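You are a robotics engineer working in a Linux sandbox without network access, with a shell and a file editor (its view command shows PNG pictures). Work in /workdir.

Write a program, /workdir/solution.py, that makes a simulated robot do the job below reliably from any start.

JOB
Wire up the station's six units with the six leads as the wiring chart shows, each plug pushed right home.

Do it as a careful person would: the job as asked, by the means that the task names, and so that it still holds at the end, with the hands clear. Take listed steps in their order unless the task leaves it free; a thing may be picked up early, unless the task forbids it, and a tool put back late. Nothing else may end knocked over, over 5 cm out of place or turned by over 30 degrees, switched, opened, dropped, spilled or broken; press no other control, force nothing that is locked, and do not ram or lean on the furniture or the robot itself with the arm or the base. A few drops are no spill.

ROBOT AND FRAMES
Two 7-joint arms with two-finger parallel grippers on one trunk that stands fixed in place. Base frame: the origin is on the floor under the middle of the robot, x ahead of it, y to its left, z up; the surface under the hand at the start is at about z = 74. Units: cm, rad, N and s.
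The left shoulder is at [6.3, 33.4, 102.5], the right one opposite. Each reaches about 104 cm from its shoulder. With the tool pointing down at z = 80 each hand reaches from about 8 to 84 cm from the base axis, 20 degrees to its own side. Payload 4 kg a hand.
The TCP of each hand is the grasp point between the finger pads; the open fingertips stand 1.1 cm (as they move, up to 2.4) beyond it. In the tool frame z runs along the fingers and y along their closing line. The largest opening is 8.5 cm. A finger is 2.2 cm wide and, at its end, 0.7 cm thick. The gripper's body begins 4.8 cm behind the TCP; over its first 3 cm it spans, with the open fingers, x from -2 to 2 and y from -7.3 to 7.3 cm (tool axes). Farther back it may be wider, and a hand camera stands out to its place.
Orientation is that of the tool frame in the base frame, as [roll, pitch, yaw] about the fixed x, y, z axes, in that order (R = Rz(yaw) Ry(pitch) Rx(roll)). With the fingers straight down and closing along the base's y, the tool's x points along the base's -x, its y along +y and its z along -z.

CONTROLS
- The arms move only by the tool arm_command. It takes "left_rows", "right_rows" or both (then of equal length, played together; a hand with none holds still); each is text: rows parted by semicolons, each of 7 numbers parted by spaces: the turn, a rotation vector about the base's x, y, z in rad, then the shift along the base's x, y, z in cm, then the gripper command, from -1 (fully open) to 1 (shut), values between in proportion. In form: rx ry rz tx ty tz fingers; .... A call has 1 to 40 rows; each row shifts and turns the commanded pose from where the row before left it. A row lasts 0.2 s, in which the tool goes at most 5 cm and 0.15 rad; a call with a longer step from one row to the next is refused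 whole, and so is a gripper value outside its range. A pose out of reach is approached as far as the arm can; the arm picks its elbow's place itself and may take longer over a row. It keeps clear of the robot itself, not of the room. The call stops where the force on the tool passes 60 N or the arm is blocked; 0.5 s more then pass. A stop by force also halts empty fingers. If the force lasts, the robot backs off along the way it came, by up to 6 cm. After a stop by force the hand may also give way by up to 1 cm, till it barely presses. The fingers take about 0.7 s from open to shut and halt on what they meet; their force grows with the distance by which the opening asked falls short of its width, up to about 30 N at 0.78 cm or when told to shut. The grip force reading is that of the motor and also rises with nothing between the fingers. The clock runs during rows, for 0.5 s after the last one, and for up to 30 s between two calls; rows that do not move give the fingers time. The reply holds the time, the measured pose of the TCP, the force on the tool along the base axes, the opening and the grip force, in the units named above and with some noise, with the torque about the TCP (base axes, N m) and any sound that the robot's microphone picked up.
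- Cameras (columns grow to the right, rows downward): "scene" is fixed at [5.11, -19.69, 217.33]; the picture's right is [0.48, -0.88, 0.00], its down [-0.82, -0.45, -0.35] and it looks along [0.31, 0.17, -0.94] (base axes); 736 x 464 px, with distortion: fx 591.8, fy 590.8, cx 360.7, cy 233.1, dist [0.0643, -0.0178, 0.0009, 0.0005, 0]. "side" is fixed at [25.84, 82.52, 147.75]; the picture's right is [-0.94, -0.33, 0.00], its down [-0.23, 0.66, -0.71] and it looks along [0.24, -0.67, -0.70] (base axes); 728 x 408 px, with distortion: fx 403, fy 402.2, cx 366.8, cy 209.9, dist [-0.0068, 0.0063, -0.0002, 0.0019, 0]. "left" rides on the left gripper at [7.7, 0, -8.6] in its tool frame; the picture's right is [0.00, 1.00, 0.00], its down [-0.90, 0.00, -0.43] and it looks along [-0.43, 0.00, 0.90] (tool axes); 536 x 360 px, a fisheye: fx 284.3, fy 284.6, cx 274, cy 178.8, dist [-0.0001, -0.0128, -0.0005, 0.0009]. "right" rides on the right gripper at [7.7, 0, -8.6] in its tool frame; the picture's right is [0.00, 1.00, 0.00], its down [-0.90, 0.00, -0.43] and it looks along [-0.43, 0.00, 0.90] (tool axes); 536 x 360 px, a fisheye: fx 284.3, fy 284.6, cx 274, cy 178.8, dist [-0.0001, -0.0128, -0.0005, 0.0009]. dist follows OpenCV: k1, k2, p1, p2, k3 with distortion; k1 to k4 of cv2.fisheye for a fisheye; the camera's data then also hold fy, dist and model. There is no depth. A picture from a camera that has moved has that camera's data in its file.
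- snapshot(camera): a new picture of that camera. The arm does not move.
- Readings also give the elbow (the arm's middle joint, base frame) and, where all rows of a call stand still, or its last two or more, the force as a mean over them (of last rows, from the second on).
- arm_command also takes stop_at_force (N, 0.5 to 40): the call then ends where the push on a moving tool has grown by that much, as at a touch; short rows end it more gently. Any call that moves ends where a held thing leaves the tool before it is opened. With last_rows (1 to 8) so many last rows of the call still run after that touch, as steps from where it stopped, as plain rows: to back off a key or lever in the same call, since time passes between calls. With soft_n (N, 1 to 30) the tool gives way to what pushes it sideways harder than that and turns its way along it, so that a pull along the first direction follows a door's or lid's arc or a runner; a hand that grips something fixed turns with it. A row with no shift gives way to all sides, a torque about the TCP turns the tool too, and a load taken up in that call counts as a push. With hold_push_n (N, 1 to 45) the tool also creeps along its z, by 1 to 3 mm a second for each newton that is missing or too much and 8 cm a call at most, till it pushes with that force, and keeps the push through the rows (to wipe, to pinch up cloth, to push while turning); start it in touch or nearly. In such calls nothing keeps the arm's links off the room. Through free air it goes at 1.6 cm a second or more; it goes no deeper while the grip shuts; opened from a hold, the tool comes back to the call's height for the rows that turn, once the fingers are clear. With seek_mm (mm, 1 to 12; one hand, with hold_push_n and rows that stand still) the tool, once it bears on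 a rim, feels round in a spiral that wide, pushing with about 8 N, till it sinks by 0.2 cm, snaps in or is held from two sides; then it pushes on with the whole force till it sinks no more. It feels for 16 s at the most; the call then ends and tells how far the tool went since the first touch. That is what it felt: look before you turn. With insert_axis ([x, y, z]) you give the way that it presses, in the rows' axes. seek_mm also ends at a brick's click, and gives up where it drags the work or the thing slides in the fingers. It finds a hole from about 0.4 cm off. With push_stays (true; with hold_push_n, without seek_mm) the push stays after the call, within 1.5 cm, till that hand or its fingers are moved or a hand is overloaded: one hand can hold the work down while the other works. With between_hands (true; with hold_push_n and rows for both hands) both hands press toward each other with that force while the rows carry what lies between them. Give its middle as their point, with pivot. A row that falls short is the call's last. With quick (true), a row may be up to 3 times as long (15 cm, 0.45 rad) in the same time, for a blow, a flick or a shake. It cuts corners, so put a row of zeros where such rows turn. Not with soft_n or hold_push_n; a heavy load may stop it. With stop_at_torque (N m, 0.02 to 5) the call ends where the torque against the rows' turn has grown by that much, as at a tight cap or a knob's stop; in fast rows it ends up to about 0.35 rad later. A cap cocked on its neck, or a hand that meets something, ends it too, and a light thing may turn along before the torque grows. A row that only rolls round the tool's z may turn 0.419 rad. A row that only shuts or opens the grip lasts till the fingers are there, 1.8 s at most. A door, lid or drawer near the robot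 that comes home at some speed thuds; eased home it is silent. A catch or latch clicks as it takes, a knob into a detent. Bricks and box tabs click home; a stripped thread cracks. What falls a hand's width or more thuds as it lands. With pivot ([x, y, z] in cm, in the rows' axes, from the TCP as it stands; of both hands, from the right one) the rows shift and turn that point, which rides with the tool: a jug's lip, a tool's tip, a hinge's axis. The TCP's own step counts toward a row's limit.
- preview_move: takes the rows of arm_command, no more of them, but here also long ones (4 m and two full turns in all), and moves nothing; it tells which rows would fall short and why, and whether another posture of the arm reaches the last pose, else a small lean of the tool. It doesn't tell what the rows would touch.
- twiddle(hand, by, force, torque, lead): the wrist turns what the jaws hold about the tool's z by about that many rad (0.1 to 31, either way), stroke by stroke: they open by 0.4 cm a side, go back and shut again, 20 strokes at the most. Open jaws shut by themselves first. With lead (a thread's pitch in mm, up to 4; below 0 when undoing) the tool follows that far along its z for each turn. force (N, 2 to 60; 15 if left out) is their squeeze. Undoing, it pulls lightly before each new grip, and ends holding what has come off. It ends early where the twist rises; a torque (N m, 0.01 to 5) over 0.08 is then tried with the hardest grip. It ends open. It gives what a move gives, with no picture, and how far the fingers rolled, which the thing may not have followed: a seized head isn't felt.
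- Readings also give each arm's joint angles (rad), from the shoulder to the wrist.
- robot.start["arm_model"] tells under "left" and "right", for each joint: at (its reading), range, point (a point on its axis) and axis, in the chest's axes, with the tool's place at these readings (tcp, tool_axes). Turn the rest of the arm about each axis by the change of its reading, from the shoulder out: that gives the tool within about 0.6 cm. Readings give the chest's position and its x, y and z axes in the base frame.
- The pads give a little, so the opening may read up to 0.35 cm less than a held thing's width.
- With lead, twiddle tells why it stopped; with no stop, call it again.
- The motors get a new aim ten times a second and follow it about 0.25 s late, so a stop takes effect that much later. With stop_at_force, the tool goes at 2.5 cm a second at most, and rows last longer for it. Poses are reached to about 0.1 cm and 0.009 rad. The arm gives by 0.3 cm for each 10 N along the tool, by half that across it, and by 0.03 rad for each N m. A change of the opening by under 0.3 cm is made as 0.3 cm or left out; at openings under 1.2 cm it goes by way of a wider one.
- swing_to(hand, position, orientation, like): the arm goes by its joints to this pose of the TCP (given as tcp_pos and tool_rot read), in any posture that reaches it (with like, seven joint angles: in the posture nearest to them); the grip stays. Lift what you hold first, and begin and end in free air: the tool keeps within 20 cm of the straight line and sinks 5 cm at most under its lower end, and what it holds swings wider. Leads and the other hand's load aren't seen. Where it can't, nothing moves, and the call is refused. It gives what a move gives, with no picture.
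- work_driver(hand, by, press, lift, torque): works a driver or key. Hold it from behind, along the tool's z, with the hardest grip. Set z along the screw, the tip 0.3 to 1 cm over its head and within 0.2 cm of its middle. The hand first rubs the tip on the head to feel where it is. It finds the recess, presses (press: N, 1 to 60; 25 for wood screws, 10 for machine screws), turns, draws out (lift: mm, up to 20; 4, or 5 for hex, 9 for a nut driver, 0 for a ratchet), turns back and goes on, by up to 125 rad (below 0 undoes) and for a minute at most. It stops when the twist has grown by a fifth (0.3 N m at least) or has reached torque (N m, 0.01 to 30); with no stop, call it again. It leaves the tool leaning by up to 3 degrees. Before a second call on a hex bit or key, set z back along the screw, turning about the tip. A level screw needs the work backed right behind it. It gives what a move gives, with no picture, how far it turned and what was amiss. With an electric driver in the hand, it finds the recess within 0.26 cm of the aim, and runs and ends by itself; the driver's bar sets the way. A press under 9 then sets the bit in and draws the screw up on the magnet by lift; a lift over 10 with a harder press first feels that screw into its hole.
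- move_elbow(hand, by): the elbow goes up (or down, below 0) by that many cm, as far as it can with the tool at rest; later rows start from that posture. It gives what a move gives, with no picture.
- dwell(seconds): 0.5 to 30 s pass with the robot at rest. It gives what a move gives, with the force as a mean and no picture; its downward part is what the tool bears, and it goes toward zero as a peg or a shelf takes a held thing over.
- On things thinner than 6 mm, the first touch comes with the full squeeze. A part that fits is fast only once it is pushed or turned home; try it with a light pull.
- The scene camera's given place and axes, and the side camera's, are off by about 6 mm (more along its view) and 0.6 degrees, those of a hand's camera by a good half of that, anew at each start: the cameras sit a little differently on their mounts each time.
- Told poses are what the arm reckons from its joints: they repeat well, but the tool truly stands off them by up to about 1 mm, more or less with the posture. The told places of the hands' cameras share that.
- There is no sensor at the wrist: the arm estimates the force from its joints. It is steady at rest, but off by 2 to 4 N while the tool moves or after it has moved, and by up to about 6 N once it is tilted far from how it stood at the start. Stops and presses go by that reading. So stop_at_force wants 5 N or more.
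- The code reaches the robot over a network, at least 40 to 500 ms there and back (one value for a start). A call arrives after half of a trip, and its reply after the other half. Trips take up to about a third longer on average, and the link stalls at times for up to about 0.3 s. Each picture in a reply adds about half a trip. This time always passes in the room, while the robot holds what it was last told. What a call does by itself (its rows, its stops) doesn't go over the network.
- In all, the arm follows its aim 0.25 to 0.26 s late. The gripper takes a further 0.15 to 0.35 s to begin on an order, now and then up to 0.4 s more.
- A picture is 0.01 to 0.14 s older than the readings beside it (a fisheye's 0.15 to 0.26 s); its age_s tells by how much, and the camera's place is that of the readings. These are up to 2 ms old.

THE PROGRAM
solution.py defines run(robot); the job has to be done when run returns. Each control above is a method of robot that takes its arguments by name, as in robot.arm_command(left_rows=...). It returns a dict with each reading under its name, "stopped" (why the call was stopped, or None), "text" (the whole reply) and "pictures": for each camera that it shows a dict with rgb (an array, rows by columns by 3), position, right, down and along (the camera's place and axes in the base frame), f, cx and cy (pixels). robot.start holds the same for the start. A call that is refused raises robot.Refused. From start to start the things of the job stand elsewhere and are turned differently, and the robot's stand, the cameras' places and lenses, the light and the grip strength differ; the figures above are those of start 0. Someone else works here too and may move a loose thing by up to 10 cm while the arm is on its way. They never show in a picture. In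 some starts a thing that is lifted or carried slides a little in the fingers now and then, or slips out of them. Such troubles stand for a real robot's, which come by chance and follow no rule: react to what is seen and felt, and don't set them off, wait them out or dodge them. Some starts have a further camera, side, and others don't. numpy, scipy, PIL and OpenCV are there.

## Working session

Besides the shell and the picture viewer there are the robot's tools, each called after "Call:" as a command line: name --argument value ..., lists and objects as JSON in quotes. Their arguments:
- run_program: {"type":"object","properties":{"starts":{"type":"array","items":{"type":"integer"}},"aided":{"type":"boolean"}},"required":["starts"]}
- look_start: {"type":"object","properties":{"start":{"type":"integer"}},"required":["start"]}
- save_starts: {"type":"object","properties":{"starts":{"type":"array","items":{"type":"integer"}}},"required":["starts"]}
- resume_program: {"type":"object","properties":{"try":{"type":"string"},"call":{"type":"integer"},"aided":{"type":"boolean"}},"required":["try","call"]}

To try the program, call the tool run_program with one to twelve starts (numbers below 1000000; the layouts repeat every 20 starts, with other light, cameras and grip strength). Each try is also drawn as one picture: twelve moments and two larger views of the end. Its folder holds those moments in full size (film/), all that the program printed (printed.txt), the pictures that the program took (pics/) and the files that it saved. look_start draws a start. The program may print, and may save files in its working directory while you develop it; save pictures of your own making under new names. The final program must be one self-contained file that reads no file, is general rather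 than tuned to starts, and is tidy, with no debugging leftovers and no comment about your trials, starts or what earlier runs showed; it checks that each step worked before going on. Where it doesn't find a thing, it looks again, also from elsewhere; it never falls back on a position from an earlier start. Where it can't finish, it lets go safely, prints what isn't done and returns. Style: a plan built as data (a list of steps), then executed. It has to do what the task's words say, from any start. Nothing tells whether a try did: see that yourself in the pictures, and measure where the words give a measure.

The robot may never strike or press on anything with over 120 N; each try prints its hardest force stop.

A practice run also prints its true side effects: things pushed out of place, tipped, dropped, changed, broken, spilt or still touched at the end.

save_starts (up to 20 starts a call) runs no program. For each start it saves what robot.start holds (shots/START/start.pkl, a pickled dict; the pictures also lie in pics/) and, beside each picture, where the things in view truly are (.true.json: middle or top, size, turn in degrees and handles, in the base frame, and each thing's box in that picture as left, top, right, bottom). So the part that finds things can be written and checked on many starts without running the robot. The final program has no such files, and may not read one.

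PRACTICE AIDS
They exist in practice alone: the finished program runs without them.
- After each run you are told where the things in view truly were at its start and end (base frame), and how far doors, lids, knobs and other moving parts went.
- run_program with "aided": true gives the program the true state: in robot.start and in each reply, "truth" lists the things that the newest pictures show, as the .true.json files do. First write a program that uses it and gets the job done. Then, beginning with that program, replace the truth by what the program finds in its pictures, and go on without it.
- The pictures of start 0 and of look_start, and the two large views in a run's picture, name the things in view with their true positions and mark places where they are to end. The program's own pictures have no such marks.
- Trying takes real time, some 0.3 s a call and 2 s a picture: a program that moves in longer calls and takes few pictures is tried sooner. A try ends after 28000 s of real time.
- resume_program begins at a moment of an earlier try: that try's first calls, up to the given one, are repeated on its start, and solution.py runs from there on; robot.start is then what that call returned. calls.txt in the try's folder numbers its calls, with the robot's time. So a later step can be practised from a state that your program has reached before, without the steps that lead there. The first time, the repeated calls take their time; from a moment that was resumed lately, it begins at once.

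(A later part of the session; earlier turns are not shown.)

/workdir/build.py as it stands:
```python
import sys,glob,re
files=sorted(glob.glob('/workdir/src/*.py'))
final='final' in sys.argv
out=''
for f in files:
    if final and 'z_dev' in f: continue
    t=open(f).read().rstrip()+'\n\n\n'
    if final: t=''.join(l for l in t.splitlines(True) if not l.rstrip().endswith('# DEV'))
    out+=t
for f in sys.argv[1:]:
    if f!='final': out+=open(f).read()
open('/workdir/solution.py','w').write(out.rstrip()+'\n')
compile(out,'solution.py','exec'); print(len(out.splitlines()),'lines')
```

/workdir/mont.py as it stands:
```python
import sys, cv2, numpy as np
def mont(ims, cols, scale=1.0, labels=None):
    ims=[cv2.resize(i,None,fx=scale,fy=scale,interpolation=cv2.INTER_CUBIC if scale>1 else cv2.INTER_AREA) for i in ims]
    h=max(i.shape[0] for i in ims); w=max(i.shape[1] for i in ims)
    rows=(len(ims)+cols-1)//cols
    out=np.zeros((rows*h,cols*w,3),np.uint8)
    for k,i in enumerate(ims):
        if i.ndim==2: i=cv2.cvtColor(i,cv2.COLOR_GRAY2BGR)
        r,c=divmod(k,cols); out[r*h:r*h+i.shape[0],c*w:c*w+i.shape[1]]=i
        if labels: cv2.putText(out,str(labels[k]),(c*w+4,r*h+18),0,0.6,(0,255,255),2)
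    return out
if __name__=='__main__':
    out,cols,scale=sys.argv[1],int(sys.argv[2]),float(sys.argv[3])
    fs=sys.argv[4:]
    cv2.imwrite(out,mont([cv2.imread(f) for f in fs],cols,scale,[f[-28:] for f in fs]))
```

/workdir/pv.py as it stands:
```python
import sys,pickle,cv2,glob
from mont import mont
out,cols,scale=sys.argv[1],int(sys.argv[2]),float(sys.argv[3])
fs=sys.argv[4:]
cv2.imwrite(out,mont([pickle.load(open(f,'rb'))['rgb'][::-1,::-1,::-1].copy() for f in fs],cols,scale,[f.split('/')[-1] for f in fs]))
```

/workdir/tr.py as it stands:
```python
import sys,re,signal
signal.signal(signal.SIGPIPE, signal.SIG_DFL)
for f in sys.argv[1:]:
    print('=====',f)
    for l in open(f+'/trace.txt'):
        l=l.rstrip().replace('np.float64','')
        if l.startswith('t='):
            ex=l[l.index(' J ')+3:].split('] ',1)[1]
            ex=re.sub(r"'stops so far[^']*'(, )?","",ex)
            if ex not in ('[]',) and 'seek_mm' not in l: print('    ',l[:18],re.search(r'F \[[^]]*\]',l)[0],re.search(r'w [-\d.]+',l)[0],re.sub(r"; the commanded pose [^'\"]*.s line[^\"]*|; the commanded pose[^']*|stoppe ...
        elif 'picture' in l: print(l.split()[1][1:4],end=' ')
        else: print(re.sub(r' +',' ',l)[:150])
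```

Call:
run_program --starts '[141,144,147,150,152,155,157,159,145,140,142]'

```text
start 141: the program ran to its end; ended at 720 s after 420 calls; force stops 0; side effects: none; picture: runs/032_start141/film.png
truly, at the start (base frame, cm): yellow lead middle [65.2, 19.3, 74.3]; yellow plug middle [67.7, 35.3, 74.7], turned -6.0 degrees; yellow plug middle [64.5, 2.9, 74.7], turned 174.0 degrees; white lead middle [47.2, 6.2, 74.3]; white plug middle [47.7, 22.4, 74.7], turned -4.0 degrees; white plug middle [45.7, -10.0, 74.7], turned 176.0 degrees; red lead middle [43.9, 16.8, 74.2]; red plug middle [43.0, 32.6, 74.6], turned 4.0 degrees; red plug middle [45.2, 0.8, 74.6], turned -176.0 degrees; green lead middle [59.9, -29.9, 74.2]; green plug middle [61.6, -14.1, 74.5], turned -7.0 degrees; green plug middle [58.0, -45.8, 74.5], turned 173.0 degrees; orange lead middle [45.8, -20.3, 74.2]; orange plug middle [40.9, -5.3, 74.6], turned 18.0 degrees; orange plug middle [50.7, -35.4, 74.6], turned -164.0 degrees; black lead middle [45.0, -34.1, 74.4]
truly, at the end (base frame, cm): yellow lead middle [56.9, 22.9, 76.6]; yellow plug middle [65.5, 26.5, 78.0], turned -90.0 degrees; yellow plug middle [65.5, 16.5, 78.0], turned -90.0 degrees; white lead middle [56.9, 5.0, 76.8]; white plug middle [65.5, 8.5, 78.1], turned -90.0 degrees; white plug middle [65.5, -0.7, 78.0], turned -90.0 degrees; red lead middle [57.0, -11.4, 76.8]; red plug middle [65.3, -5.0, 78.0], turned -90.0 degrees; red plug middle [65.3, -18.7, 78.0], turned -90.0 degrees; green lead middle [58.7, -20.8, 77.1]; green plug middle [65.2, -9.3, 78.0], turned -90.0 degrees; green plug middle [65.3, -32.5, 78.0], turned -90.0 degrees; orange lead middle [57.1, -31.2, 76.8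]; orange plug middle [65.3, -23.3, 78.0], turned -90.0 degrees; orange plug middle [65.3, -36.5, 78.0], turned -90.0 degrees; black lead middle [56.7, -46.9, 76.6]
y+ y+ w+ w+ g+ g+ o+ o~ o+ b+ b+ r+ r+ All twelve plugs are in.
t 720.1

start 144: the program ran to its end; ended at 710 s after 442 calls; force stops 0; side effects: none; picture: runs/032_start144/film.png
truly, at the start (base frame, cm): yellow lead middle [48.6, 4.1, 74.3]; yellow plug middle [49.6, 20.4, 74.7], turned -4.0 degrees; yellow plug middle [47.5, -12.1, 74.7], turned 176.0 degrees; white lead middle [38.3, 2.8, 74.3]; white plug middle [35.7, 18.6, 74.7], turned 9.0 degrees; white plug middle [40.3, -13.2, 74.7], turned -176.0 degrees; red lead middle [37.0, -4.6, 74.5]; red plug middle [34.1, 10.8, 74.6], turned -164.0 degrees; red plug middle [37.1, -20.6, 74.6], turned -1.0 degrees; green lead middle [47.5, -34.8, 74.2]; green plug middle [46.2, -18.9, 74.5], turned 4.0 degrees; green plug middle [48.6, -50.7, 74.5], turned -176.0 degrees; orange lead middle [36.3, -26.8, 74.7]; orange plug middle [33.0, -11.4, 74.6], turned 19.0 degrees; orange plug middle [38.1, -42.8, 74.6], turned -174.0 degrees; black lead middle [44.6, -47.4, 74.2]
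truly, at the end (base frame, cm): yellow lead middle [46.9, 17.8, 76.5]; yellow plug middle [55.5, 21.5, 78.0], turned -90.0 degrees; yellow plug middle [55.5, 11.5, 78.0], turned -90.0 degrees; white lead middle [47.0, -0.3, 76.8]; white plug middle [55.5, 3.5, 78.0], turned -90.0 degrees; white plug middle [55.5, -5.7, 78.0], turned -90.0 degrees; red lead middle [46.6, -17.1, 77.0]; red plug middle [55.3, -10.0, 77.9], turned 90.0 degrees; red plug middle [55.3, -23.7, 78.0], turned 90.0 degrees; green lead middle [48.8, -25.8, 77.1]; green plug middle [55.2, -14.3, 78.0], turned -90.0 degrees; green plug middle [55.3, -37.5, 78.0], turned -90.0 degrees; orange lead middle [47.0, -36.1, 77.2]; orange plug middle [55.3, -28.3, 78.0], turned -90.0 degrees; orange plug middle [55.3, -41.5, 78.0], turned -90.0 degrees; black lead middle [46.7, -52.0, 76.7]
y+ y+ w+ w+ g+ g+ b> o+ o~ o+ b+ b+ r+ r+ All twelve plugs are in.
t 710.4

start 147: the program ran to its end; ended at 865 s after 607 calls; force stops 0; side effects: none; picture: runs/032_start147/film.png
truly, at the start (base frame, cm): yellow lead middle [50.5, 32.3, 74.4]; yellow plug middle [57.6, 46.7, 74.7], turned -20.0 degrees; yellow plug middle [46.6, 16.1, 74.7], turned 160.0 degrees; white lead middle [33.5, 21.6, 74.3]; white plug middle [36.5, 36.8, 74.7], turned 10.0 degrees; white plug middle [24.9, 8.5, 74.7], turned 146.0 degrees; red lead middle [33.9, 10.9, 74.4]; red plug middle [28.8, 26.0, 74.6], turned 17.0 degrees; red plug middle [39.5, -4.2, 74.6], turned -163.0 degrees; green lead middle [43.3, -18.9, 74.2]; green plug middle [47.2, -3.5, 74.5], turned -15.0 degrees; green plug middle [39.2, -34.4, 74.5], turned 165.0 degrees; orange lead middle [43.8, -31.2, 74.2]; orange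 plug middle [47.7, -15.7, 74.6], turned -14.0 degrees; orange plug middle [39.9, -46.7, 74.6], turned 166.0 degrees; black lead middle [27.9, -17.7, 74.2]
truly, at the end (base frame, cm): yellow lead middle [42.0, 33.4, 76.5]; yellow plug middle [50.5, 36.5, 78.1], turned -90.0 degrees; yellow plug middle [50.5, 26.5, 78.0], turned -90.0 degrees; white lead middle [42.3, 13.0, 76.5]; white plug middle [50.5, 18.5, 78.0], turned -89.0 degrees; white plug middle [50.5, 9.2, 78.0], turned -88.0 degrees; red lead middle [41.6, -2.2, 77.3]; red plug middle [50.3, 5.0, 78.0], turned 90.0 degrees; red plug middle [50.3, -8.7, 78.0], turned 89.0 degrees; green lead middle [43.7, -10.9, 77.1]; green plug middle [50.2, 0.7, 78.1], turned -89.0 degrees; green plug middle [50.2, -22.5, 78.0], turned -90.0 degrees; orange lead middle [42.2, -21.3, 76.9]; orange plug middle [50.3, -13.3, 78.0], turned -90.0 degrees; orange plug middle [50.3, -26.5, 78.0], turned -90.0 degrees; black lead middle [41.7, -36.9, 76.6]
y+ y~ y+ w~ w+ w+ o> g+ g+ o+ o+ b+ b+ r< r+ r~ r+ All twelve plugs are in.
t 864.5

start 150: the program ran to its end; ended at 809 s after 494 calls; force stops 0; side effects: none; picture: runs/032_start150/film.png
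truly, at the start (base frame, cm): yellow lead middle [57.9, 19.7, 74.5]; yellow plug middle [62.4, 35.0, 74.7], turned -9.0 degrees; yellow plug middle [57.1, 3.0, 74.7], turned 171.0 degrees; white lead middle [55.4, 10.7, 74.3]; white plug middle [58.8, 26.6, 74.7], turned -11.0 degrees; white plug middle [52.4, -5.3, 74.7], turned 169.0 degrees; red lead middle [36.0, 9.0, 74.2]; red plug middle [37.2, 24.9, 74.6], turned -3.0 degrees; red plug middle [35.3, -7.0, 74.6], turned 177.0 degrees; green lead middle [57.6, -40.4, 74.2]; green plug middle [57.3, -24.5, 74.5], turned 1.0 degrees; green plug middle [57.7, -56.4, 74.5], turned -179.0 degrees; orange lead middle [41.8, -35.6, 74.4]; orange plug middle [41.1, -19.8, 74.6], turned -2.0 degrees; orange plug middle [40.2, -51.8, 74.6], turned 178.0 degrees; black lead middle [43.6, -28.7, 74.2]
truly, at the end (base frame, cm): yellow lead middle [52.0, 23.4, 76.9]; yellow plug middle [60.5, 26.5, 78.0], turned -90.0 degrees; yellow plug middle [60.5, 16.5, 78.0], turned -90.0 degrees; white lead middle [52.1, 4.2, 76.1]; white plug middle [60.5, 8.5, 78.0], turned -90.0 degrees; white plug middle [60.5, -0.7, 78.0], turned -90.0 degrees; red lead middle [52.0, -11.4, 76.7]; red plug middle [60.3, -5.0, 78.0], turned -90.0 degrees; red plug middle [60.3, -18.7, 78.0], turned -90.0 degrees; green lead middle [53.8, -20.9, 76.8]; green plug middle [60.2, -9.3, 78.0], turned -90.0 degrees; green plug middle [60.3, -32.5, 78.0], turned -90.0 degrees; orange lead middle [52.0, -31.1, 77.0]; orange plug middle [60.3, -23.3, 78.0], turned -90.0 degrees; orange plug middle [60.3, -36.5, 78.0], turned -90.0 degrees; black lead middle [51.7, -46.9, 76.6]
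w> w> w> y+ y+ w+ w+ g+ g+ o+ o~ o+ b+ b+ r+ r+ All twelve plugs are in.
t 809.1

start 152: the program ran to its end; ended at 859 s after 520 calls; force stops 0; side effects: none; picture: runs/032_start152/film.png
truly, at the start (base frame, cm): yellow lead middle [61.5, 2.7, 74.3]; yellow plug middle [63.3, 18.8, 74.7], turned -7.0 degrees; yellow plug middle [59.5, -13.4, 74.7], turned 171.0 degrees; white lead middle [56.6, -4.5, 74.3]; white plug middle [59.5, 11.3, 74.7], turned -12.0 degrees; white plug middle [54.2, -20.5, 74.7], turned 170.0 degrees; red lead middle [46.1, 6.0, 74.2]; red plug middle [46.3, 21.9, 74.6], turned 0.0 degrees; red plug middle [46.2, -10.1, 74.6], turned 180.0 degrees; green lead middle [60.4, -33.4, 74.2]; green plug middle [63.5, -17.7, 74.5], turned -7.0 degrees; green plug middle [59.6, -49.3, 74.5], turned 173.0 degrees; orange lead middle [63.1, -42.8, 74.2]; orange plug middle [62.3, -26.9, 74.6], turned 3.0 degrees; orange plug middle [64.0, -58.8, 74.6], turned -177.0 degrees; black lead middle [42.5, -33.8, 74.2]
truly, at the end (base frame, cm): yellow lead middle [56.9, 17.9, 76.6]; yellow plug middle [65.5, 21.5, 78.0], turned -90.0 degrees; yellow plug middle [65.5, 11.5, 78.0], turned -90.0 degrees; white lead middle [57.0, -0.4, 76.6]; white plug middle [65.5, 3.5, 78.0], turned -90.0 degrees; white plug middle [65.6, -5.7, 78.0], turned -90.0 degrees; red lead middle [57.0, -16.4, 76.6]; red plug middle [65.3, -10.0, 78.0], turned -90.0 degrees; red plug middle [65.3, -23.7, 78.0], turned -90.0 degrees; green lead middle [58.5, -25.9, 76.7]; green plug middle [65.3, -14.3, 78.0], turned -90.0 degrees; green plug middle [65.3, -37.5, 78.0], turned -90.0 degrees; orange lead middle [57.2, -36.0, 76.7];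 orange plug middle [65.3, -28.3, 78.0], turned -90.0 degrees; orange plug middle [65.3, -41.5, 78.0], turned -90.0 degrees; black lead middle [56.7, -51.9, 76.6]
w> y+ y+ w+ w+ o> o> g+ g+ o~ o~ o+ o+ b+ b+ r+ r+ All twelve plugs are in.
t 859.2

start 155: the program ran to its end; ended at 842 s after 486 calls; force stops 0; side effects: none; picture: runs/032_start155/film.png
truly, at the start (base frame, cm): yellow lead middle [64.6, 16.0, 74.3]; yellow plug middle [66.0, 32.3, 74.7], turned -4.0 degrees; yellow plug middle [63.2, -0.1, 74.7], turned 175.0 degrees; white lead middle [52.6, 18.7, 74.3]; white plug middle [52.9, 34.9, 74.7], turned -1.0 degrees; white plug middle [52.6, 2.4, 74.7], turned 179.0 degrees; red lead middle [44.1, 26.8, 74.2]; red plug middle [45.1, 42.7, 74.6], turned -3.0 degrees; red plug middle [43.4, 10.8, 74.6], turned 177.0 degrees; green lead middle [53.9, -21.0, 74.2]; green plug middle [53.7, -5.1, 74.5], turned 0.0 degrees; green plug middle [53.9, -37.0, 74.5], turned -180.0 degrees; orange lead middle [49.2, -27.2, 74.2]; orange plug middle [49.1, -11.2, 74.6], turned 0.0 degrees; orange plug middle [49.3, -43.2, 74.6], turned -180.0 degrees; black lead middle [43.1, -20.1, 74.2]
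truly, at the end (base frame, cm): yellow lead middle [57.6, 34.0, 76.5]; yellow plug middle [65.5, 36.5, 78.0], turned -90.0 degrees; yellow plug middle [65.5, 26.5, 78.0], turned -91.0 degrees; white lead middle [57.0, 14.6, 76.8]; white plug middle [65.5, 18.5, 78.1], turned -90.0 degrees; white plug middle [65.5, 9.3, 78.0], turned -90.0 degrees; red lead middle [57.0, -1.4, 76.4]; red plug middle [65.3, 5.0, 78.0], turned -90.0 degrees; red plug middle [65.2, -8.7, 77.9], turned -90.0 degrees; green lead middle [58.9, -10.8, 76.8]; green plug middle [65.2, 0.7, 78.0], turned -89.0 degrees; green plug middle [65.2, -22.5, 78.0], turned -90.0 degrees; orange lead middle [57.1, -21.2, 76.7]; orange plug middle [65.3, -13.3, 78.0], turned -90.0 degrees; orange plug middle [65.3, -26.5, 78.0], turned -90.0 degrees; black lead middle [56.7, -37.0, 76.6]
w> y~ y+ y~ y+ w+ w+ g+ g+ o+ o+ b+ b+ r+ r+ All twelve plugs are in.
t 841.5

start 157: the program ran to its end; ended at 1070 s after 538 calls; force stops 0; side effects: none; picture: runs/032_start157/film.png
truly, at the start (base frame, cm): yellow lead middle [54.2, 23.1, 74.4]; yellow plug middle [58.9, 38.8, 74.8], turned -16.0 degrees; yellow plug middle [49.6, 7.6, 74.7], turned 164.0 degrees; white lead middle [57.1, 31.2, 74.3]; white plug middle [54.6, 47.2, 74.7], turned 10.0 degrees; white plug middle [60.0, 15.2, 74.7], turned -171.0 degrees; red lead middle [39.4, 25.5, 74.2]; red plug middle [40.6, 41.4, 74.6], turned -4.0 degrees; red plug middle [38.6, 9.5, 74.6], turned 176.0 degrees; green lead middle [57.5, -28.5, 74.2]; green plug middle [57.2, -12.6, 74.5], turned 1.0 degrees; green plug middle [57.6, -44.5, 74.5], turned -179.0 degrees; orange lead middle [38.5, -15.9, 74.4]; orange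 plug middle [35.7, -0.2, 74.6], turned 11.0 degrees; orange plug middle [41.5, -31.5, 74.6], turned -171.0 degrees; black lead middle [37.0, -27.2, 74.2]
truly, at the end (base frame, cm): yellow lead middle [51.7, 27.3, 76.4]; yellow plug middle [60.5, 31.5, 78.0], turned -90.0 degrees; yellow plug middle [60.5, 21.5, 78.0], turned -90.0 degrees; white lead middle [52.3, 9.8, 76.5]; white plug middle [60.5, 13.5, 78.0], turned -90.0 degrees; white plug middle [60.5, 4.3, 78.0], turned -89.0 degrees; red lead middle [52.0, -6.4, 76.6]; red plug middle [60.3, 0.0, 78.0], turned -90.0 degrees; red plug middle [60.3, -13.7, 78.0], turned -90.0 degrees; green lead middle [53.9, -15.7, 76.9]; green plug middle [60.2, -4.3, 78.0], turned -89.0 degrees; green plug middle [60.2, -27.5, 78.1], turned -90.0 degrees; orange lead middle [52.1, -26.4, 76.7]; orange plug middle [60.2, -18.3, 77.9], turned -90.0 degrees; orange plug middle [60.3, -31.5, 78.0], turned -90.0 degrees; black lead middle [51.7, -42.0, 76.6]
w> w> y+ y+ w< w+ !(and does not get there) w+ g~ g+ g+ o+ o~ o+ b+ b+ r+ r+ All twelve plugs are in.
t 1070.2

start 159: the program ran to its end; ended at 840 s after 450 calls; force stops 0; side effects: none; picture: runs/032_start159/film.png
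truly, at the start (base frame, cm): yellow lead middle [67.7, 24.8, 74.3]; yellow plug middle [73.5, 40.0, 74.7], turned -21.0 degrees; yellow plug middle [62.0, 9.7, 74.7], turned 159.0 degrees; white lead middle [53.7, 8.6, 74.3]; white plug middle [53.5, 24.8, 74.7], turned 1.0 degrees; white plug middle [54.1, -7.7, 74.7], turned -179.0 degrees; red lead middle [46.2, 20.2, 74.2]; red plug middle [48.0, 35.9, 74.6], turned -6.0 degrees; red plug middle [44.7, 4.2, 74.6], turned 174.0 degrees; green lead middle [64.9, -21.1, 74.2]; green plug middle [68.4, -5.6, 74.5], turned -13.0 degrees; green plug middle [61.3, -36.7, 74.5], turned 167.0 degrees; orange lead middle [51.8, -29.1, 74.2]; orange plug middle [49.3, -13.3, 74.6], turned 9.0 degrees; orange plug middle [54.3, -44.8, 74.6], turned -170.0 degrees; black lead middle [52.1, -23.0, 74.5]
truly, at the end (base frame, cm): yellow lead middle [61.9, 27.9, 76.6]; yellow plug middle [70.5, 31.5, 78.0], turned -90.0 degrees; yellow plug middle [70.5, 21.5, 78.0], turned -90.0 degrees; white lead middle [62.0, 9.6, 76.7]; white plug middle [70.5, 13.5, 78.0], turned -90.0 degrees; white plug middle [70.5, 4.3, 78.0], turned -90.0 degrees; red lead middle [62.0, -6.4, 76.7]; red plug middle [70.3, 0.0, 78.0], turned -90.0 degrees; red plug middle [70.3, -13.7, 78.0], turned -90.0 degrees; green lead middle [63.7, -15.9, 77.0]; green plug middle [70.2, -4.3, 78.0], turned -89.0 degrees; green plug middle [70.3, -27.5, 78.0], turned -90.0 degrees; orange lead middle [62.1, -26.2, 76.7]; orange plug middle [70.3, -18.3, 78.0], turned -90.0 degrees; orange plug middle [70.3, -31.5, 78.0], turned -90.0 degrees; black lead middle [61.7, -38.9, 77.7]
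y~ y+ y+ w+ w+ g+ g+ o+ o+ b+ b~ b+ r+ r+ All twelve plugs are in.
t 839.4

start 145: the program ran to its end; ended at 755 s after 463 calls; force stops 0; side effects: none; picture: runs/032_start145/film.png
truly, at the start (base frame, cm): yellow lead middle [44.3, 1.4, 74.3]; yellow plug middle [48.0, 17.3, 74.7], turned -13.0 degrees; yellow plug middle [40.5, -14.4, 74.7], turned 167.0 degrees; white lead middle [34.8, 13.8, 74.3]; white plug middle [32.3, 29.9, 74.7], turned 10.0 degrees; white plug middle [37.7, -2.2, 74.7], turned -170.0 degrees; red lead middle [40.2, 21.0, 74.2]; red plug middle [39.7, 36.9, 74.6], turned 2.0 degrees; red plug middle [41.1, 4.9, 74.6], turned -177.0 degrees; green lead middle [51.6, -32.5, 74.2]; green plug middle [53.7, -16.7, 74.5], turned -8.0 degrees; green plug middle [49.4, -48.3, 74.5], turned 172.0 degrees; orange lead middle [44.2, -32.8, 74.2]; orange plug middle [49.4, -17.7, 74.6], turned -19.0 degrees; orange plug middle [39.1, -47.9, 74.6], turned 161.0 degrees; black lead middle [30.9, -31.2, 74.2]
truly, at the end (base frame, cm): yellow lead middle [46.9, 22.8, 76.7]; yellow plug middle [55.5, 26.5, 78.0], turned -90.0 degrees; yellow plug middle [55.5, 16.5, 78.0], turned -90.0 degrees; white lead middle [47.0, 4.6, 76.8]; white plug middle [55.5, 8.5, 78.0], turned -90.0 degrees; white plug middle [55.5, -0.7, 78.0], turned -90.0 degrees; red lead middle [47.0, -11.4, 76.6]; red plug middle [55.3, -5.0, 78.0], turned -90.0 degrees; red plug middle [55.3, -18.7, 78.0], turned -90.0 degrees; green lead middle [48.8, -20.8, 76.9]; green plug middle [55.2, -9.3, 78.0], turned -90.0 degrees; green plug middle [55.3, -32.5, 78.0], turned -91.0 degrees; orange lead middle [47.1, -31.2, 76.7]; orange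 plug middle [55.3, -23.3, 78.0], turned -90.0 degrees; orange plug middle [55.3, -36.5, 78.0], turned -90.0 degrees; black lead middle [46.7, -46.9, 76.6]
y+ !(e than the plug's body) y~ y+ w+ w+ o> g+ g+ o+ o+ b+ b+ r+ r+ All twelve plugs are in.
t 754.6

start 140: the program ran to its end; ended at 958 s after 579 calls; force stops 0; side effects: none; picture: runs/032_start140/film.png
truly, at the start (base frame, cm): yellow lead middle [51.6, 29.4, 74.5]; yellow plug middle [55.3, 45.3, 74.7], turned -8.0 degrees; yellow plug middle [50.6, 13.1, 74.7], turned 172.0 degrees; white lead middle [48.4, 14.3, 74.3]; white plug middle [47.9, 30.5, 74.8], turned 6.0 degrees; white plug middle [51.9, -1.7, 74.7], turned -173.0 degrees; red lead middle [44.7, 35.8, 74.2]; red plug middle [38.6, 50.4, 74.6], turned 23.0 degrees; red plug middle [51.2, 21.1, 74.6], turned -157.0 degrees; green lead middle [46.8, -26.3, 74.2]; green plug middle [44.0, -10.6, 74.5], turned 10.0 degrees; green plug middle [49.5, -42.0, 74.5], turned -170.0 degrees; orange lead middle [40.0, -19.8, 74.2]; orange plug middle [38.4, -4.0, 74.6], turned 6.0 degrees; orange plug middle [41.6, -35.7, 74.6], turned -174.0 degrees; black lead middle [39.3, -17.7, 74.3]
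truly, at the end (base frame, cm): yellow lead middle [46.8, 32.3, 76.9]; yellow plug middle [55.5, 36.5, 78.0], turned -90.0 degrees; yellow plug middle [55.5, 26.5, 78.0], turned -90.0 degrees; white lead middle [47.1, 14.6, 76.5]; white plug middle [55.5, 18.5, 78.1], turned -90.0 degrees; white plug middle [55.5, 9.3, 78.0], turned -90.0 degrees; red lead middle [47.1, -1.2, 76.4]; red plug middle [55.3, 5.0, 78.0], turned -90.0 degrees; red plug middle [55.2, -8.7, 78.1], turned -91.0 degrees; green lead middle [48.8, -10.8, 76.9]; green plug middle [55.2, 0.7, 78.0], turned -90.0 degrees; green plug middle [55.3, -22.5, 78.0], turned -90.0 degrees; orange lead middle [47.3, -21.7, 76.7]; orange plug middle [55.3, -13.3, 78.0], turned -89.0 degrees; orange plug middle [55.3, -26.5, 77.9], turned -89.0 degrees; black lead middle [46.7, -34.4, 76.8]
w> w> r> !(lead caught or slipped) y+ y+ w+ w~ w+ g+ g+ o+ o+ b< b~ !(lead caught or slipped) b+ b+ r+ r+ All twelve plugs are in.
t 957.6

start 142: the program ran to its end; ended at 958 s after 519 calls; force stops 0; side effects: none; picture: runs/032_start142/film.png
truly, at the start (base frame, cm): yellow lead middle [45.4, 15.8, 74.4]; yellow plug middle [45.2, 31.5, 74.8], turned -5.0 degrees; yellow plug middle [46.4, 0.0, 74.7], turned -177.0 degrees; white lead middle [42.0, 23.8, 74.4]; white plug middle [41.1, 39.8, 74.7], turned 5.0 degrees; white plug middle [43.6, 7.7, 74.7], turned -173.0 degrees; red lead middle [33.7, 18.4, 74.2]; red plug middle [35.0, 34.2, 74.6], turned -4.0 degrees; red plug middle [32.8, 2.4, 74.6], turned 176.0 degrees; green lead middle [47.9, -19.1, 74.2]; green plug middle [51.7, -3.7, 74.5], turned -14.0 degrees; green plug middle [44.0, -34.6, 74.5], turned 166.0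 degrees; orange lead middle [37.1, -17.8, 74.2]; orange plug middle [39.6, -2.0, 74.6], turned -9.0 degrees; orange plug middle [34.6, -33.6, 74.6], turned 171.0 degrees; black lead middle [39.4, -30.0, 74.3]
truly, at the end (base frame, cm): yellow lead middle [47.0, 31.1, 76.1]; yellow plug middle [55.5, 36.5, 78.0], turned -90.0 degrees; yellow plug middle [55.5, 26.5, 78.0], turned -90.0 degrees; white lead middle [46.9, 14.3, 76.7]; white plug middle [55.4, 18.5, 78.1], turned -90.0 degrees; white plug middle [55.6, 9.3, 78.0], turned -90.0 degrees; red lead middle [47.0, -1.4, 76.7]; red plug middle [55.3, 5.0, 78.0], turned -90.0 degrees; red plug middle [55.3, -8.7, 78.0], turned -90.0 degrees; green lead middle [49.0, -10.8, 76.2]; green plug middle [55.2, 0.7, 78.0], turned -90.0 degrees; green plug middle [55.2, -22.5, 78.0], turned -90.0 degrees; orange lead middle [48.1, -22.7, 76.3]; orange plug middle [55.3, -13.3, 78.0], turned -90.0 degrees; orange plug middle [55.3, -26.5, 78.0], turned -90.0 degrees; black lead middle [46.9, -34.7, 76.7]
y+ y+ w< w+ w+ g+ g+ o+ !(lead caught or slipped) o+ b+ b+ !(ped out of the fingers) r+ r~ r+ All twelve plugs are in.
t 957.8
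```

View /workdir/runs/032_start159/film.png

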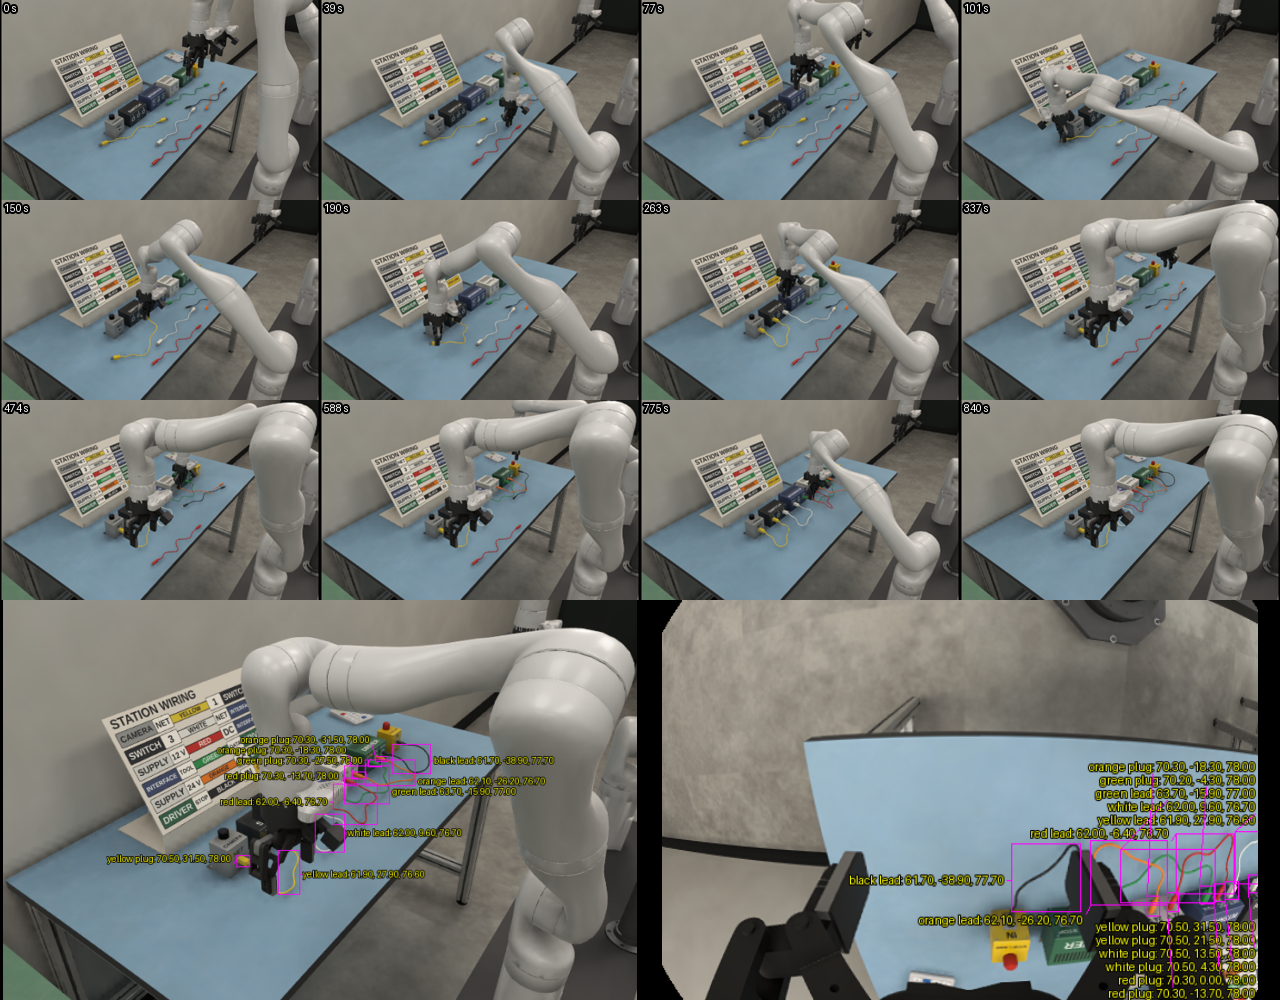

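```bash
cd /workdir; cat fm.py; ls runs/032_start159/film | head -20; python3 tr.py runs/032_start157 | grep -n -B12 -A8 "SETBACK" | cut -c1-220 | head -60
```

```text
import cv2,glob,sys
from mont import mont
fs=sorted(glob.glob('runs/%s/film/*'%sys.argv[1]))[:12]
ims=[cv2.imread(f) for f in fs]; h,w=ims[0].shape[:2]
cv2.imwrite('v.png',mont([i[int(h*.35):,int(w*.25):int(w*.8)] for i in ims],4,330/(w*.55),[f[-11:] for f in fs]))
00_0s.png
01_39s.png
02_77s.png
03_101s.png
04_150s.png
05_190s.png
06_263s.png
07_337s.png
08_474s.png
09_588s.png
10_775s.png
11_840s.png
48-050 051 ## white [([-11.7, 32.0], 1.48, 0.8), ([-10.0, -0.5], -1.24, 0.86)]
49-052 053  fit 0.86 0.87
50- body left ('INTERFACE', 'NET') cost 0.00 lean 0.0 open 2.9
51- down [0.02 0.01 0.03]
52-054  width 1.53
53-055  seek True [0.33 0.12 0.06]
54-056  seated ('INTERFACE', 'NET') 0.94 [0.14 0.03 0. ]
55-057 058 ## white [([-11.7, 32.0], 1.48, 0.82)]
56-059 060  fit 0.79 0.81
57- body left ('SWITCH', '3') cost 0.42 lean 0.0 open 2.9
58- down [ 0.09 -0.05 -0. ]
59-061  width 1.53
60:062  SETBACK Setback('the left hand does not get there')
61-     t=419.3 left n=8 d F [-4.8, 1.8, -0.5] w 1.53 ["row 3: the force "]
62-     t=422.1 left n=8 d F [-2.1, 1.0, 0.9] w 1.53 ["row 8: the force "]
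63-063 064 ## white [([-2.7, 19.8], -0.38, 0.84)]
64-065 066  fit 0.87 0.90
65- body left ('SWITCH', '3') cost 0.52 lean 0.0 open 2.9
66- down [ 0.02 -0.02 0.05]
67-067  width 1.53
68-068  seek True [0.26 0.14 0.12]
```

```bash
cd /workdir && grep -n -B14 "does not get there" runs/032_start157/trace.txt | cut -c1-260; echo ------; for r in 145 140 142; do echo "== $r"; python3 tr.py runs/032_start$r | grep -B7 -A3 "SETBACK" | cut -c1-200; done
```

```text
271-t=393.0 left n=5 d=[0.0, 0.0, 0.0, 0.0, 0.0, -7.0] o=2.90  -> [49.96, 24.67, 81.91] [3.136, 0.101, -1.635] F [-0.4, 0.2, 0.9] T [-0.06, -0.27, 0.3] w 2.88 gf 0.0 J [0.0, 0.7, -0.3, 1.8, -2.7, -0.8, -2.1] []
272-t=396.2 left n=11 d=[0.0, 0.0, 0.0, 0.0, 0.0, -5.0] o=2.90 {'stop_at_force': 7} -> [49.98, 24.67, 76.98] [3.136, 0.101, -1.635] F [-1.1, 0.4, 0.8] T [-0.13, -0.11, 0.28] w 2.88 gf 0.0 J [0.1, 0.8, -0.3, 1.8, -2.7, -0.7, -2.2] []
273-  down [ 0.09 -0.05 -0.  ]
274-t=397.9 left n=1 d=[0.0, 0.0, 0.0, 0.0, 0.0, 0.0] o=0.00  -> [49.96, 24.67, 76.96] [3.138, 0.101, -1.635] F [-1.2, 0.5, 1.0] T [-0.15, -0.14, 0.27] w 1.53 gf 34.0 J [0.1, 0.8, -0.3, 1.8, -2.7, -0.7, -2.2] []
275-   picture p061_left_shut.pkl
276-  width 1.53
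277-t=402.8 left n=8 d=[0.0, 0.0, 0.0, 0.0, 0.0, 8.0] o=0.00 {'stop_at_force': 7} -> [49.98, 24.67, 85.03] [3.138, 0.101, -1.635] F [-0.6, -0.1, 0.0] T [-0.13, -0.09, 0.02] w 1.53 gf 34.1 J [0.0, 0.6, -0.4, 1.8, -2.7, -0.9, -2.1] []
278-t=403.9 left n=1 d=[0.0, -0.0, 0.0, 0.0, 0.0, -0.0] o=0.00 {'stop_at_force': 7} -> [49.97, 24.67, 84.98] [3.138, 0.101, -1.635] F [-0.5, -0.1, 0.0] T [-0.13, -0.09, 0.02] w 1.53 gf 33.9 J [0.0, 0.6, -0.4, 1.8, -2.7, -0.9, -2.1] []
279-t=409.6 left n=12 d=[0.0, 0.0, -1.51, 3.74, -11.35, -0.69] o=0.00 {'stop_at_force': 7} -> [53.69, 13.22, 84.19] [-3.14, 0.101, 3.138] F [-0.5, -0.3, -0.4] T [0.0, -0.04, 0.18] w 1.53 gf 33.9 J [-0.0, 0.8, -0.7, 1.6, -2.4, -0.9, -1.0] []
280-t=412.4 left n=5 d=[-0.0, 0.0, 0.0, 2.0, -0.0, -4.0] o=0.00 {'stop_at_force': 7} -> [55.67, 13.3, 80.25] [-3.14, 0.099, 3.139] F [-0.6, 0.4, 1.2] T [0.11, -0.12, 0.12] w 1.53 gf 33.7 J [0.0, 0.9, -0.7, 1.6, -2.4, -0.9, -1.0] []
281-   picture p062_left_held.pkl
282-t=414.9 left n=4 d=[0.0, -0.0, -0.0, 2.5, -0.0, -0.0] o=0.00  -> [56.91, 13.19, 79.83] [3.138, 0.07, 3.131] F [-21.1, 1.8, 0.1] T [-0.24, 0.18, 0.04] w 1.53 gf 34.1 J [0.0, 0.9, -0.7, 1.5, -2.4, -0.9, -0.9] []
283-t=416.4 left n=3 d=[-0.0, -0.03, 0.01, 1.22, 0.17, 0.46] o=0.00  -> [57.6, 13.07, 80.1] [3.138, 0.08, 3.133] F [-28.3, -1.6, 0.3] T [-0.03, 0.27, -0.08] w 1.53 gf 33.8 J [0.0, 0.9, -0.7, 1.5, -2.4, -0.9, -0.9] []
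284-t=417.8 left n=2 d=[-0.0, -0.02, 0.01, 0.53, 0.29, 0.19] o=0.00  -> [58.27, 13.18, 80.48] [-3.135, 0.108, 3.138] F [-27.0, -2.2, 0.6] T [-0.2, 0.36, -0.2] w 1.53 gf 33.9 J [-0.0, 0.9, -0.7, 1.5, -2.4, -0.9, -0.9] []
285:  SETBACK Setback('the left hand does not get there') 
------
== 145
019  seek True [0.18 0.02 0.05]
020  seated ('CAMERA', 'NET') 0.94 [0.16 0.03 0. ]
021 022 ## yellow [([-16.7, 13.6], -1.57, 0.9)]
023 024  fit 0.87 0.88
 body left ('SWITCH', '1') cost 0.82 lean 0.0 open 2.9
 down [ 0.04 -0. 0.04]
025  width 2.0
 SETBACK Setback("the fingers hold something else than the plug's body")
026 027 ## yellow [([-16.9, 13.7], -1.57, 0.92)]
028 029  fit 0.84 0.86
 sleeve 0 12.6
== 140
029 030 031 #### room for yellow []
032 033 ## yellow [([-8.6, 18.0], -1.33, 0.82), ([-1.3, 46.7], 1.05, 0.84)]
034 035  fit 0.86 0.87
 body left ('CAMERA', 'NET') cost 2.15 lean -0.2 open 2.9
 down [-0.01 -0.01 0.08]
036  width 1.6
     t=208.9 left n=7 d F [1.4, -1.0, -0.9] w 0.00 ['heard: thud', 'row 5: the held thing left the tool']
 SETBACK Setback('the lead caught or slipped')
037 038 ## yellow [([-3.8, 48.7], 1.18, 0.84), ([-8.6, 17.8], -1.45, 0.84)]
039 040  fit 0.79 0.79
 body left ('SWITCH', '1') cost 0.00 lean 0.0 open 2.9
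--
 spot [-18.3 -24.8 2.4] yaw 1.31 span 34.9 swerve 0.0 refused 0
126 127 128 ## black [([-17.1, -21.4], 1.1, 0.79), ([-25.0, -52.8], -1.53, 0.78)]
129 130  fit 0.80 0.80
 body right ('DRIVER', 'STOP') cost 0.03 lean 0.0 open 2.5
 down [ 0.05 -0.07 -0.06]
131  width 1.08
     t=726.7 right n=8  F [-3.3, -0.4, -0.6] w 0.00 ['row 5: the held thing left the tool']
 SETBACK Setback('the lead caught or slipped')
132 133 ## black [([-17.0, -20.9], 1.1, 0.81), ([-25.0, -52.5], -1.61, 0.8)]
134 135  fit 0.80 0.80
 body right ('DRIVER', 'STOP') cost 0.03 lean 0.0 open 2.5
== 142
080  seated ('DRIVER', 'DC') 0.93 [0.14 0.05 0. ]
081 082 ## orange [([-18.0, -2.3], 1.52, 0.9)]
083 084  fit 0.88 0.88
 body right ('SUPPLY', '24 V') cost 0.00 lean 0.0 open 2.6
 down [-0.02 0.05 -0.05]
085  width 1.22
     t=502.7 right n=8  F [0.2, -1.8, -0.8] w 0.00 ['row 6: the held thing left the tool']
 SETBACK Setback('the lead caught or slipped')
086 087 ## orange [([-18.0, -2.1], 1.74, 0.9)]
088 089  fit 0.88 0.89
 body right ('SUPPLY', '24 V') cost 0.00 lean 0.0 open 2.6
--
122 123  fit 0.89 0.89
 body right ('SUPPLY', '12 V') cost 0.00 lean 0.0 open 2.6
 down [-0.02 -0.02 0. ]
124  width 1.22
125  seek False [-0.12 -0.25 0.89]
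     t=774.1 right n=14 F [-0.2, -1.4, 0.2] w 0.00 ['row 7: the held thing left the tool']
 push False [ 1. -0.75 1.03]
126  SETBACK Setback('the plug slipped out of the fingers')
127 128 129 130 ## red [([-2.1, -9.7], -0.45, 0.93), ([-21.0, 13.9], 1.86, 0.86)]
131 132  fit 0.89 0.89
 body left ('INTERFACE', 'DC') cost 0.00 lean 0.0 open 2.6
```

```bash
cd /workdir && python3 pv.py v.png 2 1.2 runs/032_start157/p060* runs/032_start157/p061* runs/032_start157/p062* runs/032_start157/p063* && sed -n 283,296p runs/032_start157/trace.txt | cut -c1-260
```

```text
t=416.4 left n=3 d=[-0.0, -0.03, 0.01, 1.22, 0.17, 0.46] o=0.00  -> [57.6, 13.07, 80.1] [3.138, 0.08, 3.133] F [-28.3, -1.6, 0.3] T [-0.03, 0.27, -0.08] w 1.53 gf 33.8 J [0.0, 0.9, -0.7, 1.5, -2.4, -0.9, -0.9] []
t=417.8 left n=2 d=[-0.0, -0.02, 0.01, 0.53, 0.29, 0.19] o=0.00  -> [58.27, 13.18, 80.48] [-3.135, 0.108, 3.138] F [-27.0, -2.2, 0.6] T [-0.2, 0.36, -0.2] w 1.53 gf 33.9 J [-0.0, 0.9, -0.7, 1.5, -2.4, -0.9, -0.9] []
  SETBACK Setback('the left hand does not get there') 
t=419.3 left n=8 d=[0.0, 0.0, 0.0, 0.0, 0.0, -3.59] o=0.00 {'stop_at_force': 7} -> [58.3, 13.19, 80.42] [-3.136, 0.114, 3.14] F [-4.8, 1.8, -0.5] T [-0.16, -0.28, 0.08] w 1.53 gf 33.9 J [0.0, 0.9, -0.7, 1.5, -2.4, -0.9, -0.9] ["stopped in row 3 (left hand): th
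t=422.1 left n=8 d=[-0.0, 0.01, -0.0, -0.03, -0.01, -3.53] o=0.00 {'stop_at_force': 7} -> [58.29, 13.15, 77.06] [-3.136, 0.108, -3.141] F [-2.1, 1.0, 0.9] T [0.0, -0.41, 0.28] w 1.53 gf 33.4 J [0.0, 1.0, -0.7, 1.5, -2.3, -0.8, -1.0] ["stopped in row 8 (left ha
t=423.2 left n=1 d=[-0.0, 0.0, -0.0, -0.02, 0.03, -0.17] o=0.00 {'stop_at_force': 7} -> [58.28, 13.16, 77.04] [-3.136, 0.112, 3.133] F [-2.7, 1.0, 3.1] T [0.05, -0.48, 0.27] w 1.53 gf 33.8 J [0.0, 1.0, -0.7, 1.5, -2.3, -0.8, -1.0] []
t=424.8 left n=1 d=[0.0, 0.0, 0.0, 0.0, 0.0, 0.0] o=2.53  -> [58.3, 13.16, 76.84] [-3.127, 0.11, 3.133] F [-1.1, -0.7, 0.5] T [-0.04, -0.36, 0.23] w 2.61 gf 0.0 J [0.0, 1.0, -0.7, 1.5, -2.3, -0.8, -1.0] []
t=426.4 left n=3 d=[0.0, 0.0, 0.0, -0.32, 0.02, 2.98] o=2.53  -> [57.98, 13.27, 79.85] [-3.128, 0.112, 3.133] F [-1.9, -0.5, 0.5] T [0.18, -0.37, 0.11] w 2.61 gf 0.0 J [-0.0, 0.9, -0.7, 1.5, -2.4, -0.9, -0.9] []
t=428.1 left n=3 d=[0.0, 0.0, 0.0, 0.0, 0.0, 10.12] o=2.53  -> [57.95, 13.24, 90.04] [-3.128, 0.112, 3.133] F [-0.9, 1.3, 0.3] T [-0.21, -0.12, 0.1] w 2.61 gf 0.0 J [-0.1, 0.8, -0.8, 1.4, -2.5, -1.1, -0.8] []
t=430.4 left n=7 d=[0.01, 0.16, 0.0, -9.0, 16.18, 11.03] o=8.50  -> [48.98, 29.41, 101.0] [-3.138, -0.047, 3.135] F [-1.6, 0.1, -0.1] T [-0.16, -0.43, 0.07] w 8.52 gf 0.1 J [-0.5, 0.5, -1.0, 1.5, -2.7, -1.4, -0.5] []
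t=430.4 right n=7 d=[0.0, 0.05, -0.0, 8.84, 9.38, -2.98] o=8.50  -> [48.91, -42.57, 100.98] [3.133, -0.049, -3.14] F [-1.1, -0.2, -0.5] T [0.13, -0.22, 0.19] w 8.49 gf 0.1 J [-0.8, 0.6, -1.0, 1.5, -2.7, -1.4, -0.2] []
   picture p063_left_survey.pkl
   picture p064_right_survey.pkl
## white [([-2.7, 19.8], -0.38, 0.84)]
```

View /workdir/v.png

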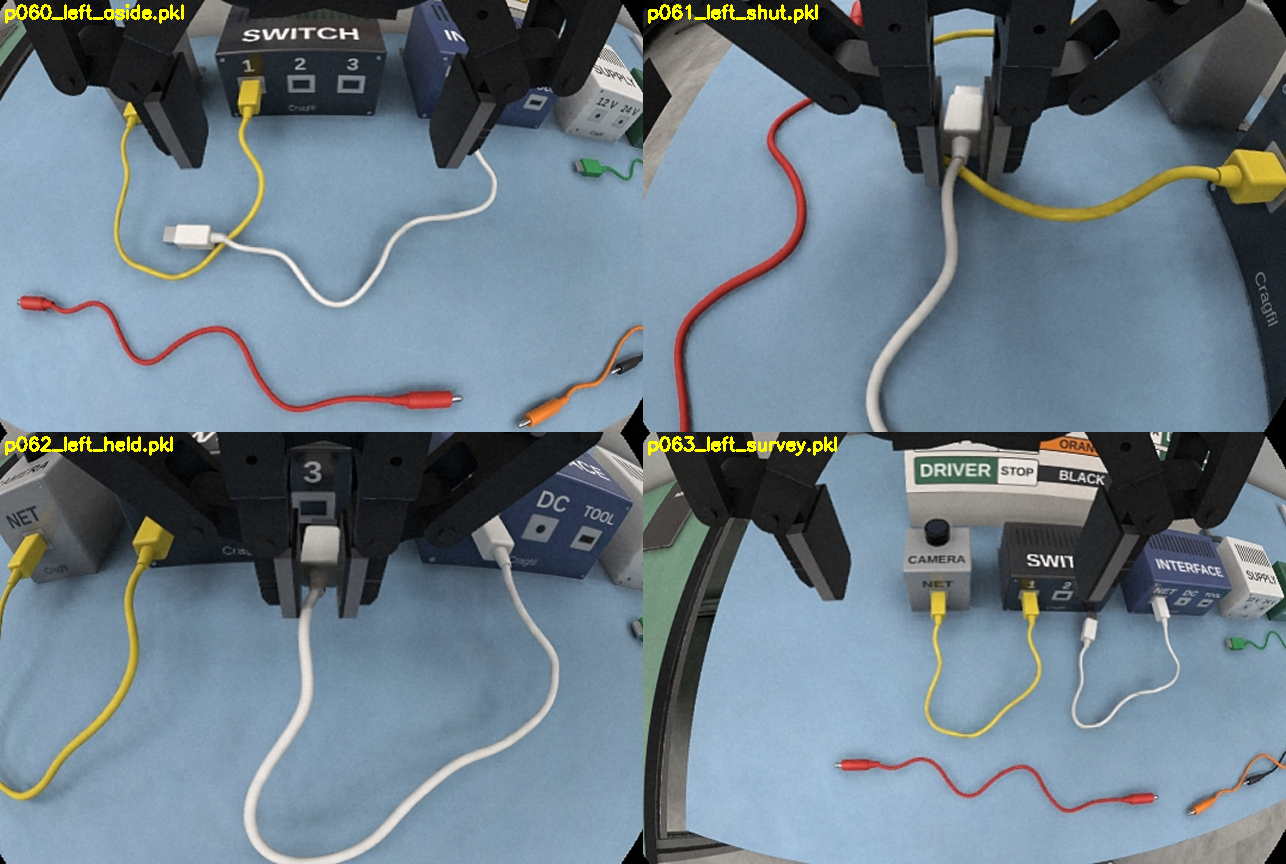

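```bash
cd /workdir && python3 build.py final && awk 'length>120{print FILENAME": "FNR": "length}' solution.py; grep -n "DEV\|TAG\|log(\|mark(\|pickle\|truth\|trace\|TimeUp\|keep(\|open(" solution.py; python3 -m pyflakes solution.py 2>&1 | head; python3 - <<'E'
import ast,re
src=open('/workdir/solution.py').read()
tree=ast.parse(src)
names=set()
for n in ast.walk(tree):
    if isinstance(n,(ast.FunctionDef,ast.ClassDef)): names.add(n.name)
for n in tree.body:
    if isinstance(n,ast.Assign):
        for t in n.targets:
            for e in ast.walk(t):
                if isinstance(e,ast.Name): names.add(e.id)
    if isinstance(n,(ast.Import,ast.ImportFrom)):
        for a in n.names: names.add(a.asname or a.name)
for n in sorted(names):
    if len(re.findall(r'\b%s\b'%re.escape(n),src))<2: print('unused',n)
# unused locals / args
for f in ast.walk(tree):
    if isinstance(f,ast.FunctionDef):
        st={e.id for e in ast.walk(f) if isinstance(e,ast.Name) and isinstance(e.ctx,ast.Store)}|{a.arg for a in f.args.args}
        ld={e.id for e in ast.walk(f) if isinstance(e,ast.Name) and isinstance(e.ctx,ast.Load)}
        for v in st-ld-{'_','self'}: print('unused local',f.name,v)
# attributes stored and never loaded
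st={e.attr for e in ast.walk(tree) if isinstance(e,ast.Attribute) and isinstance(e.ctx,ast.Store)}
ld={e.attr for e in ast.walk(tree) if isinstance(e,ast.Attribute) and isinstance(e.ctx,ast.Load)}
print('attrs',st-ld)
E
```

```text
1519 lines
solution.py: 1125: 121
166:    return np.stack([8 * (red - blue) / total, 6 * (2 * green - red - blue) / total, 1.5 * np.log(total)], -1)
python3.13: No module named pyflakes
attrs set()
```

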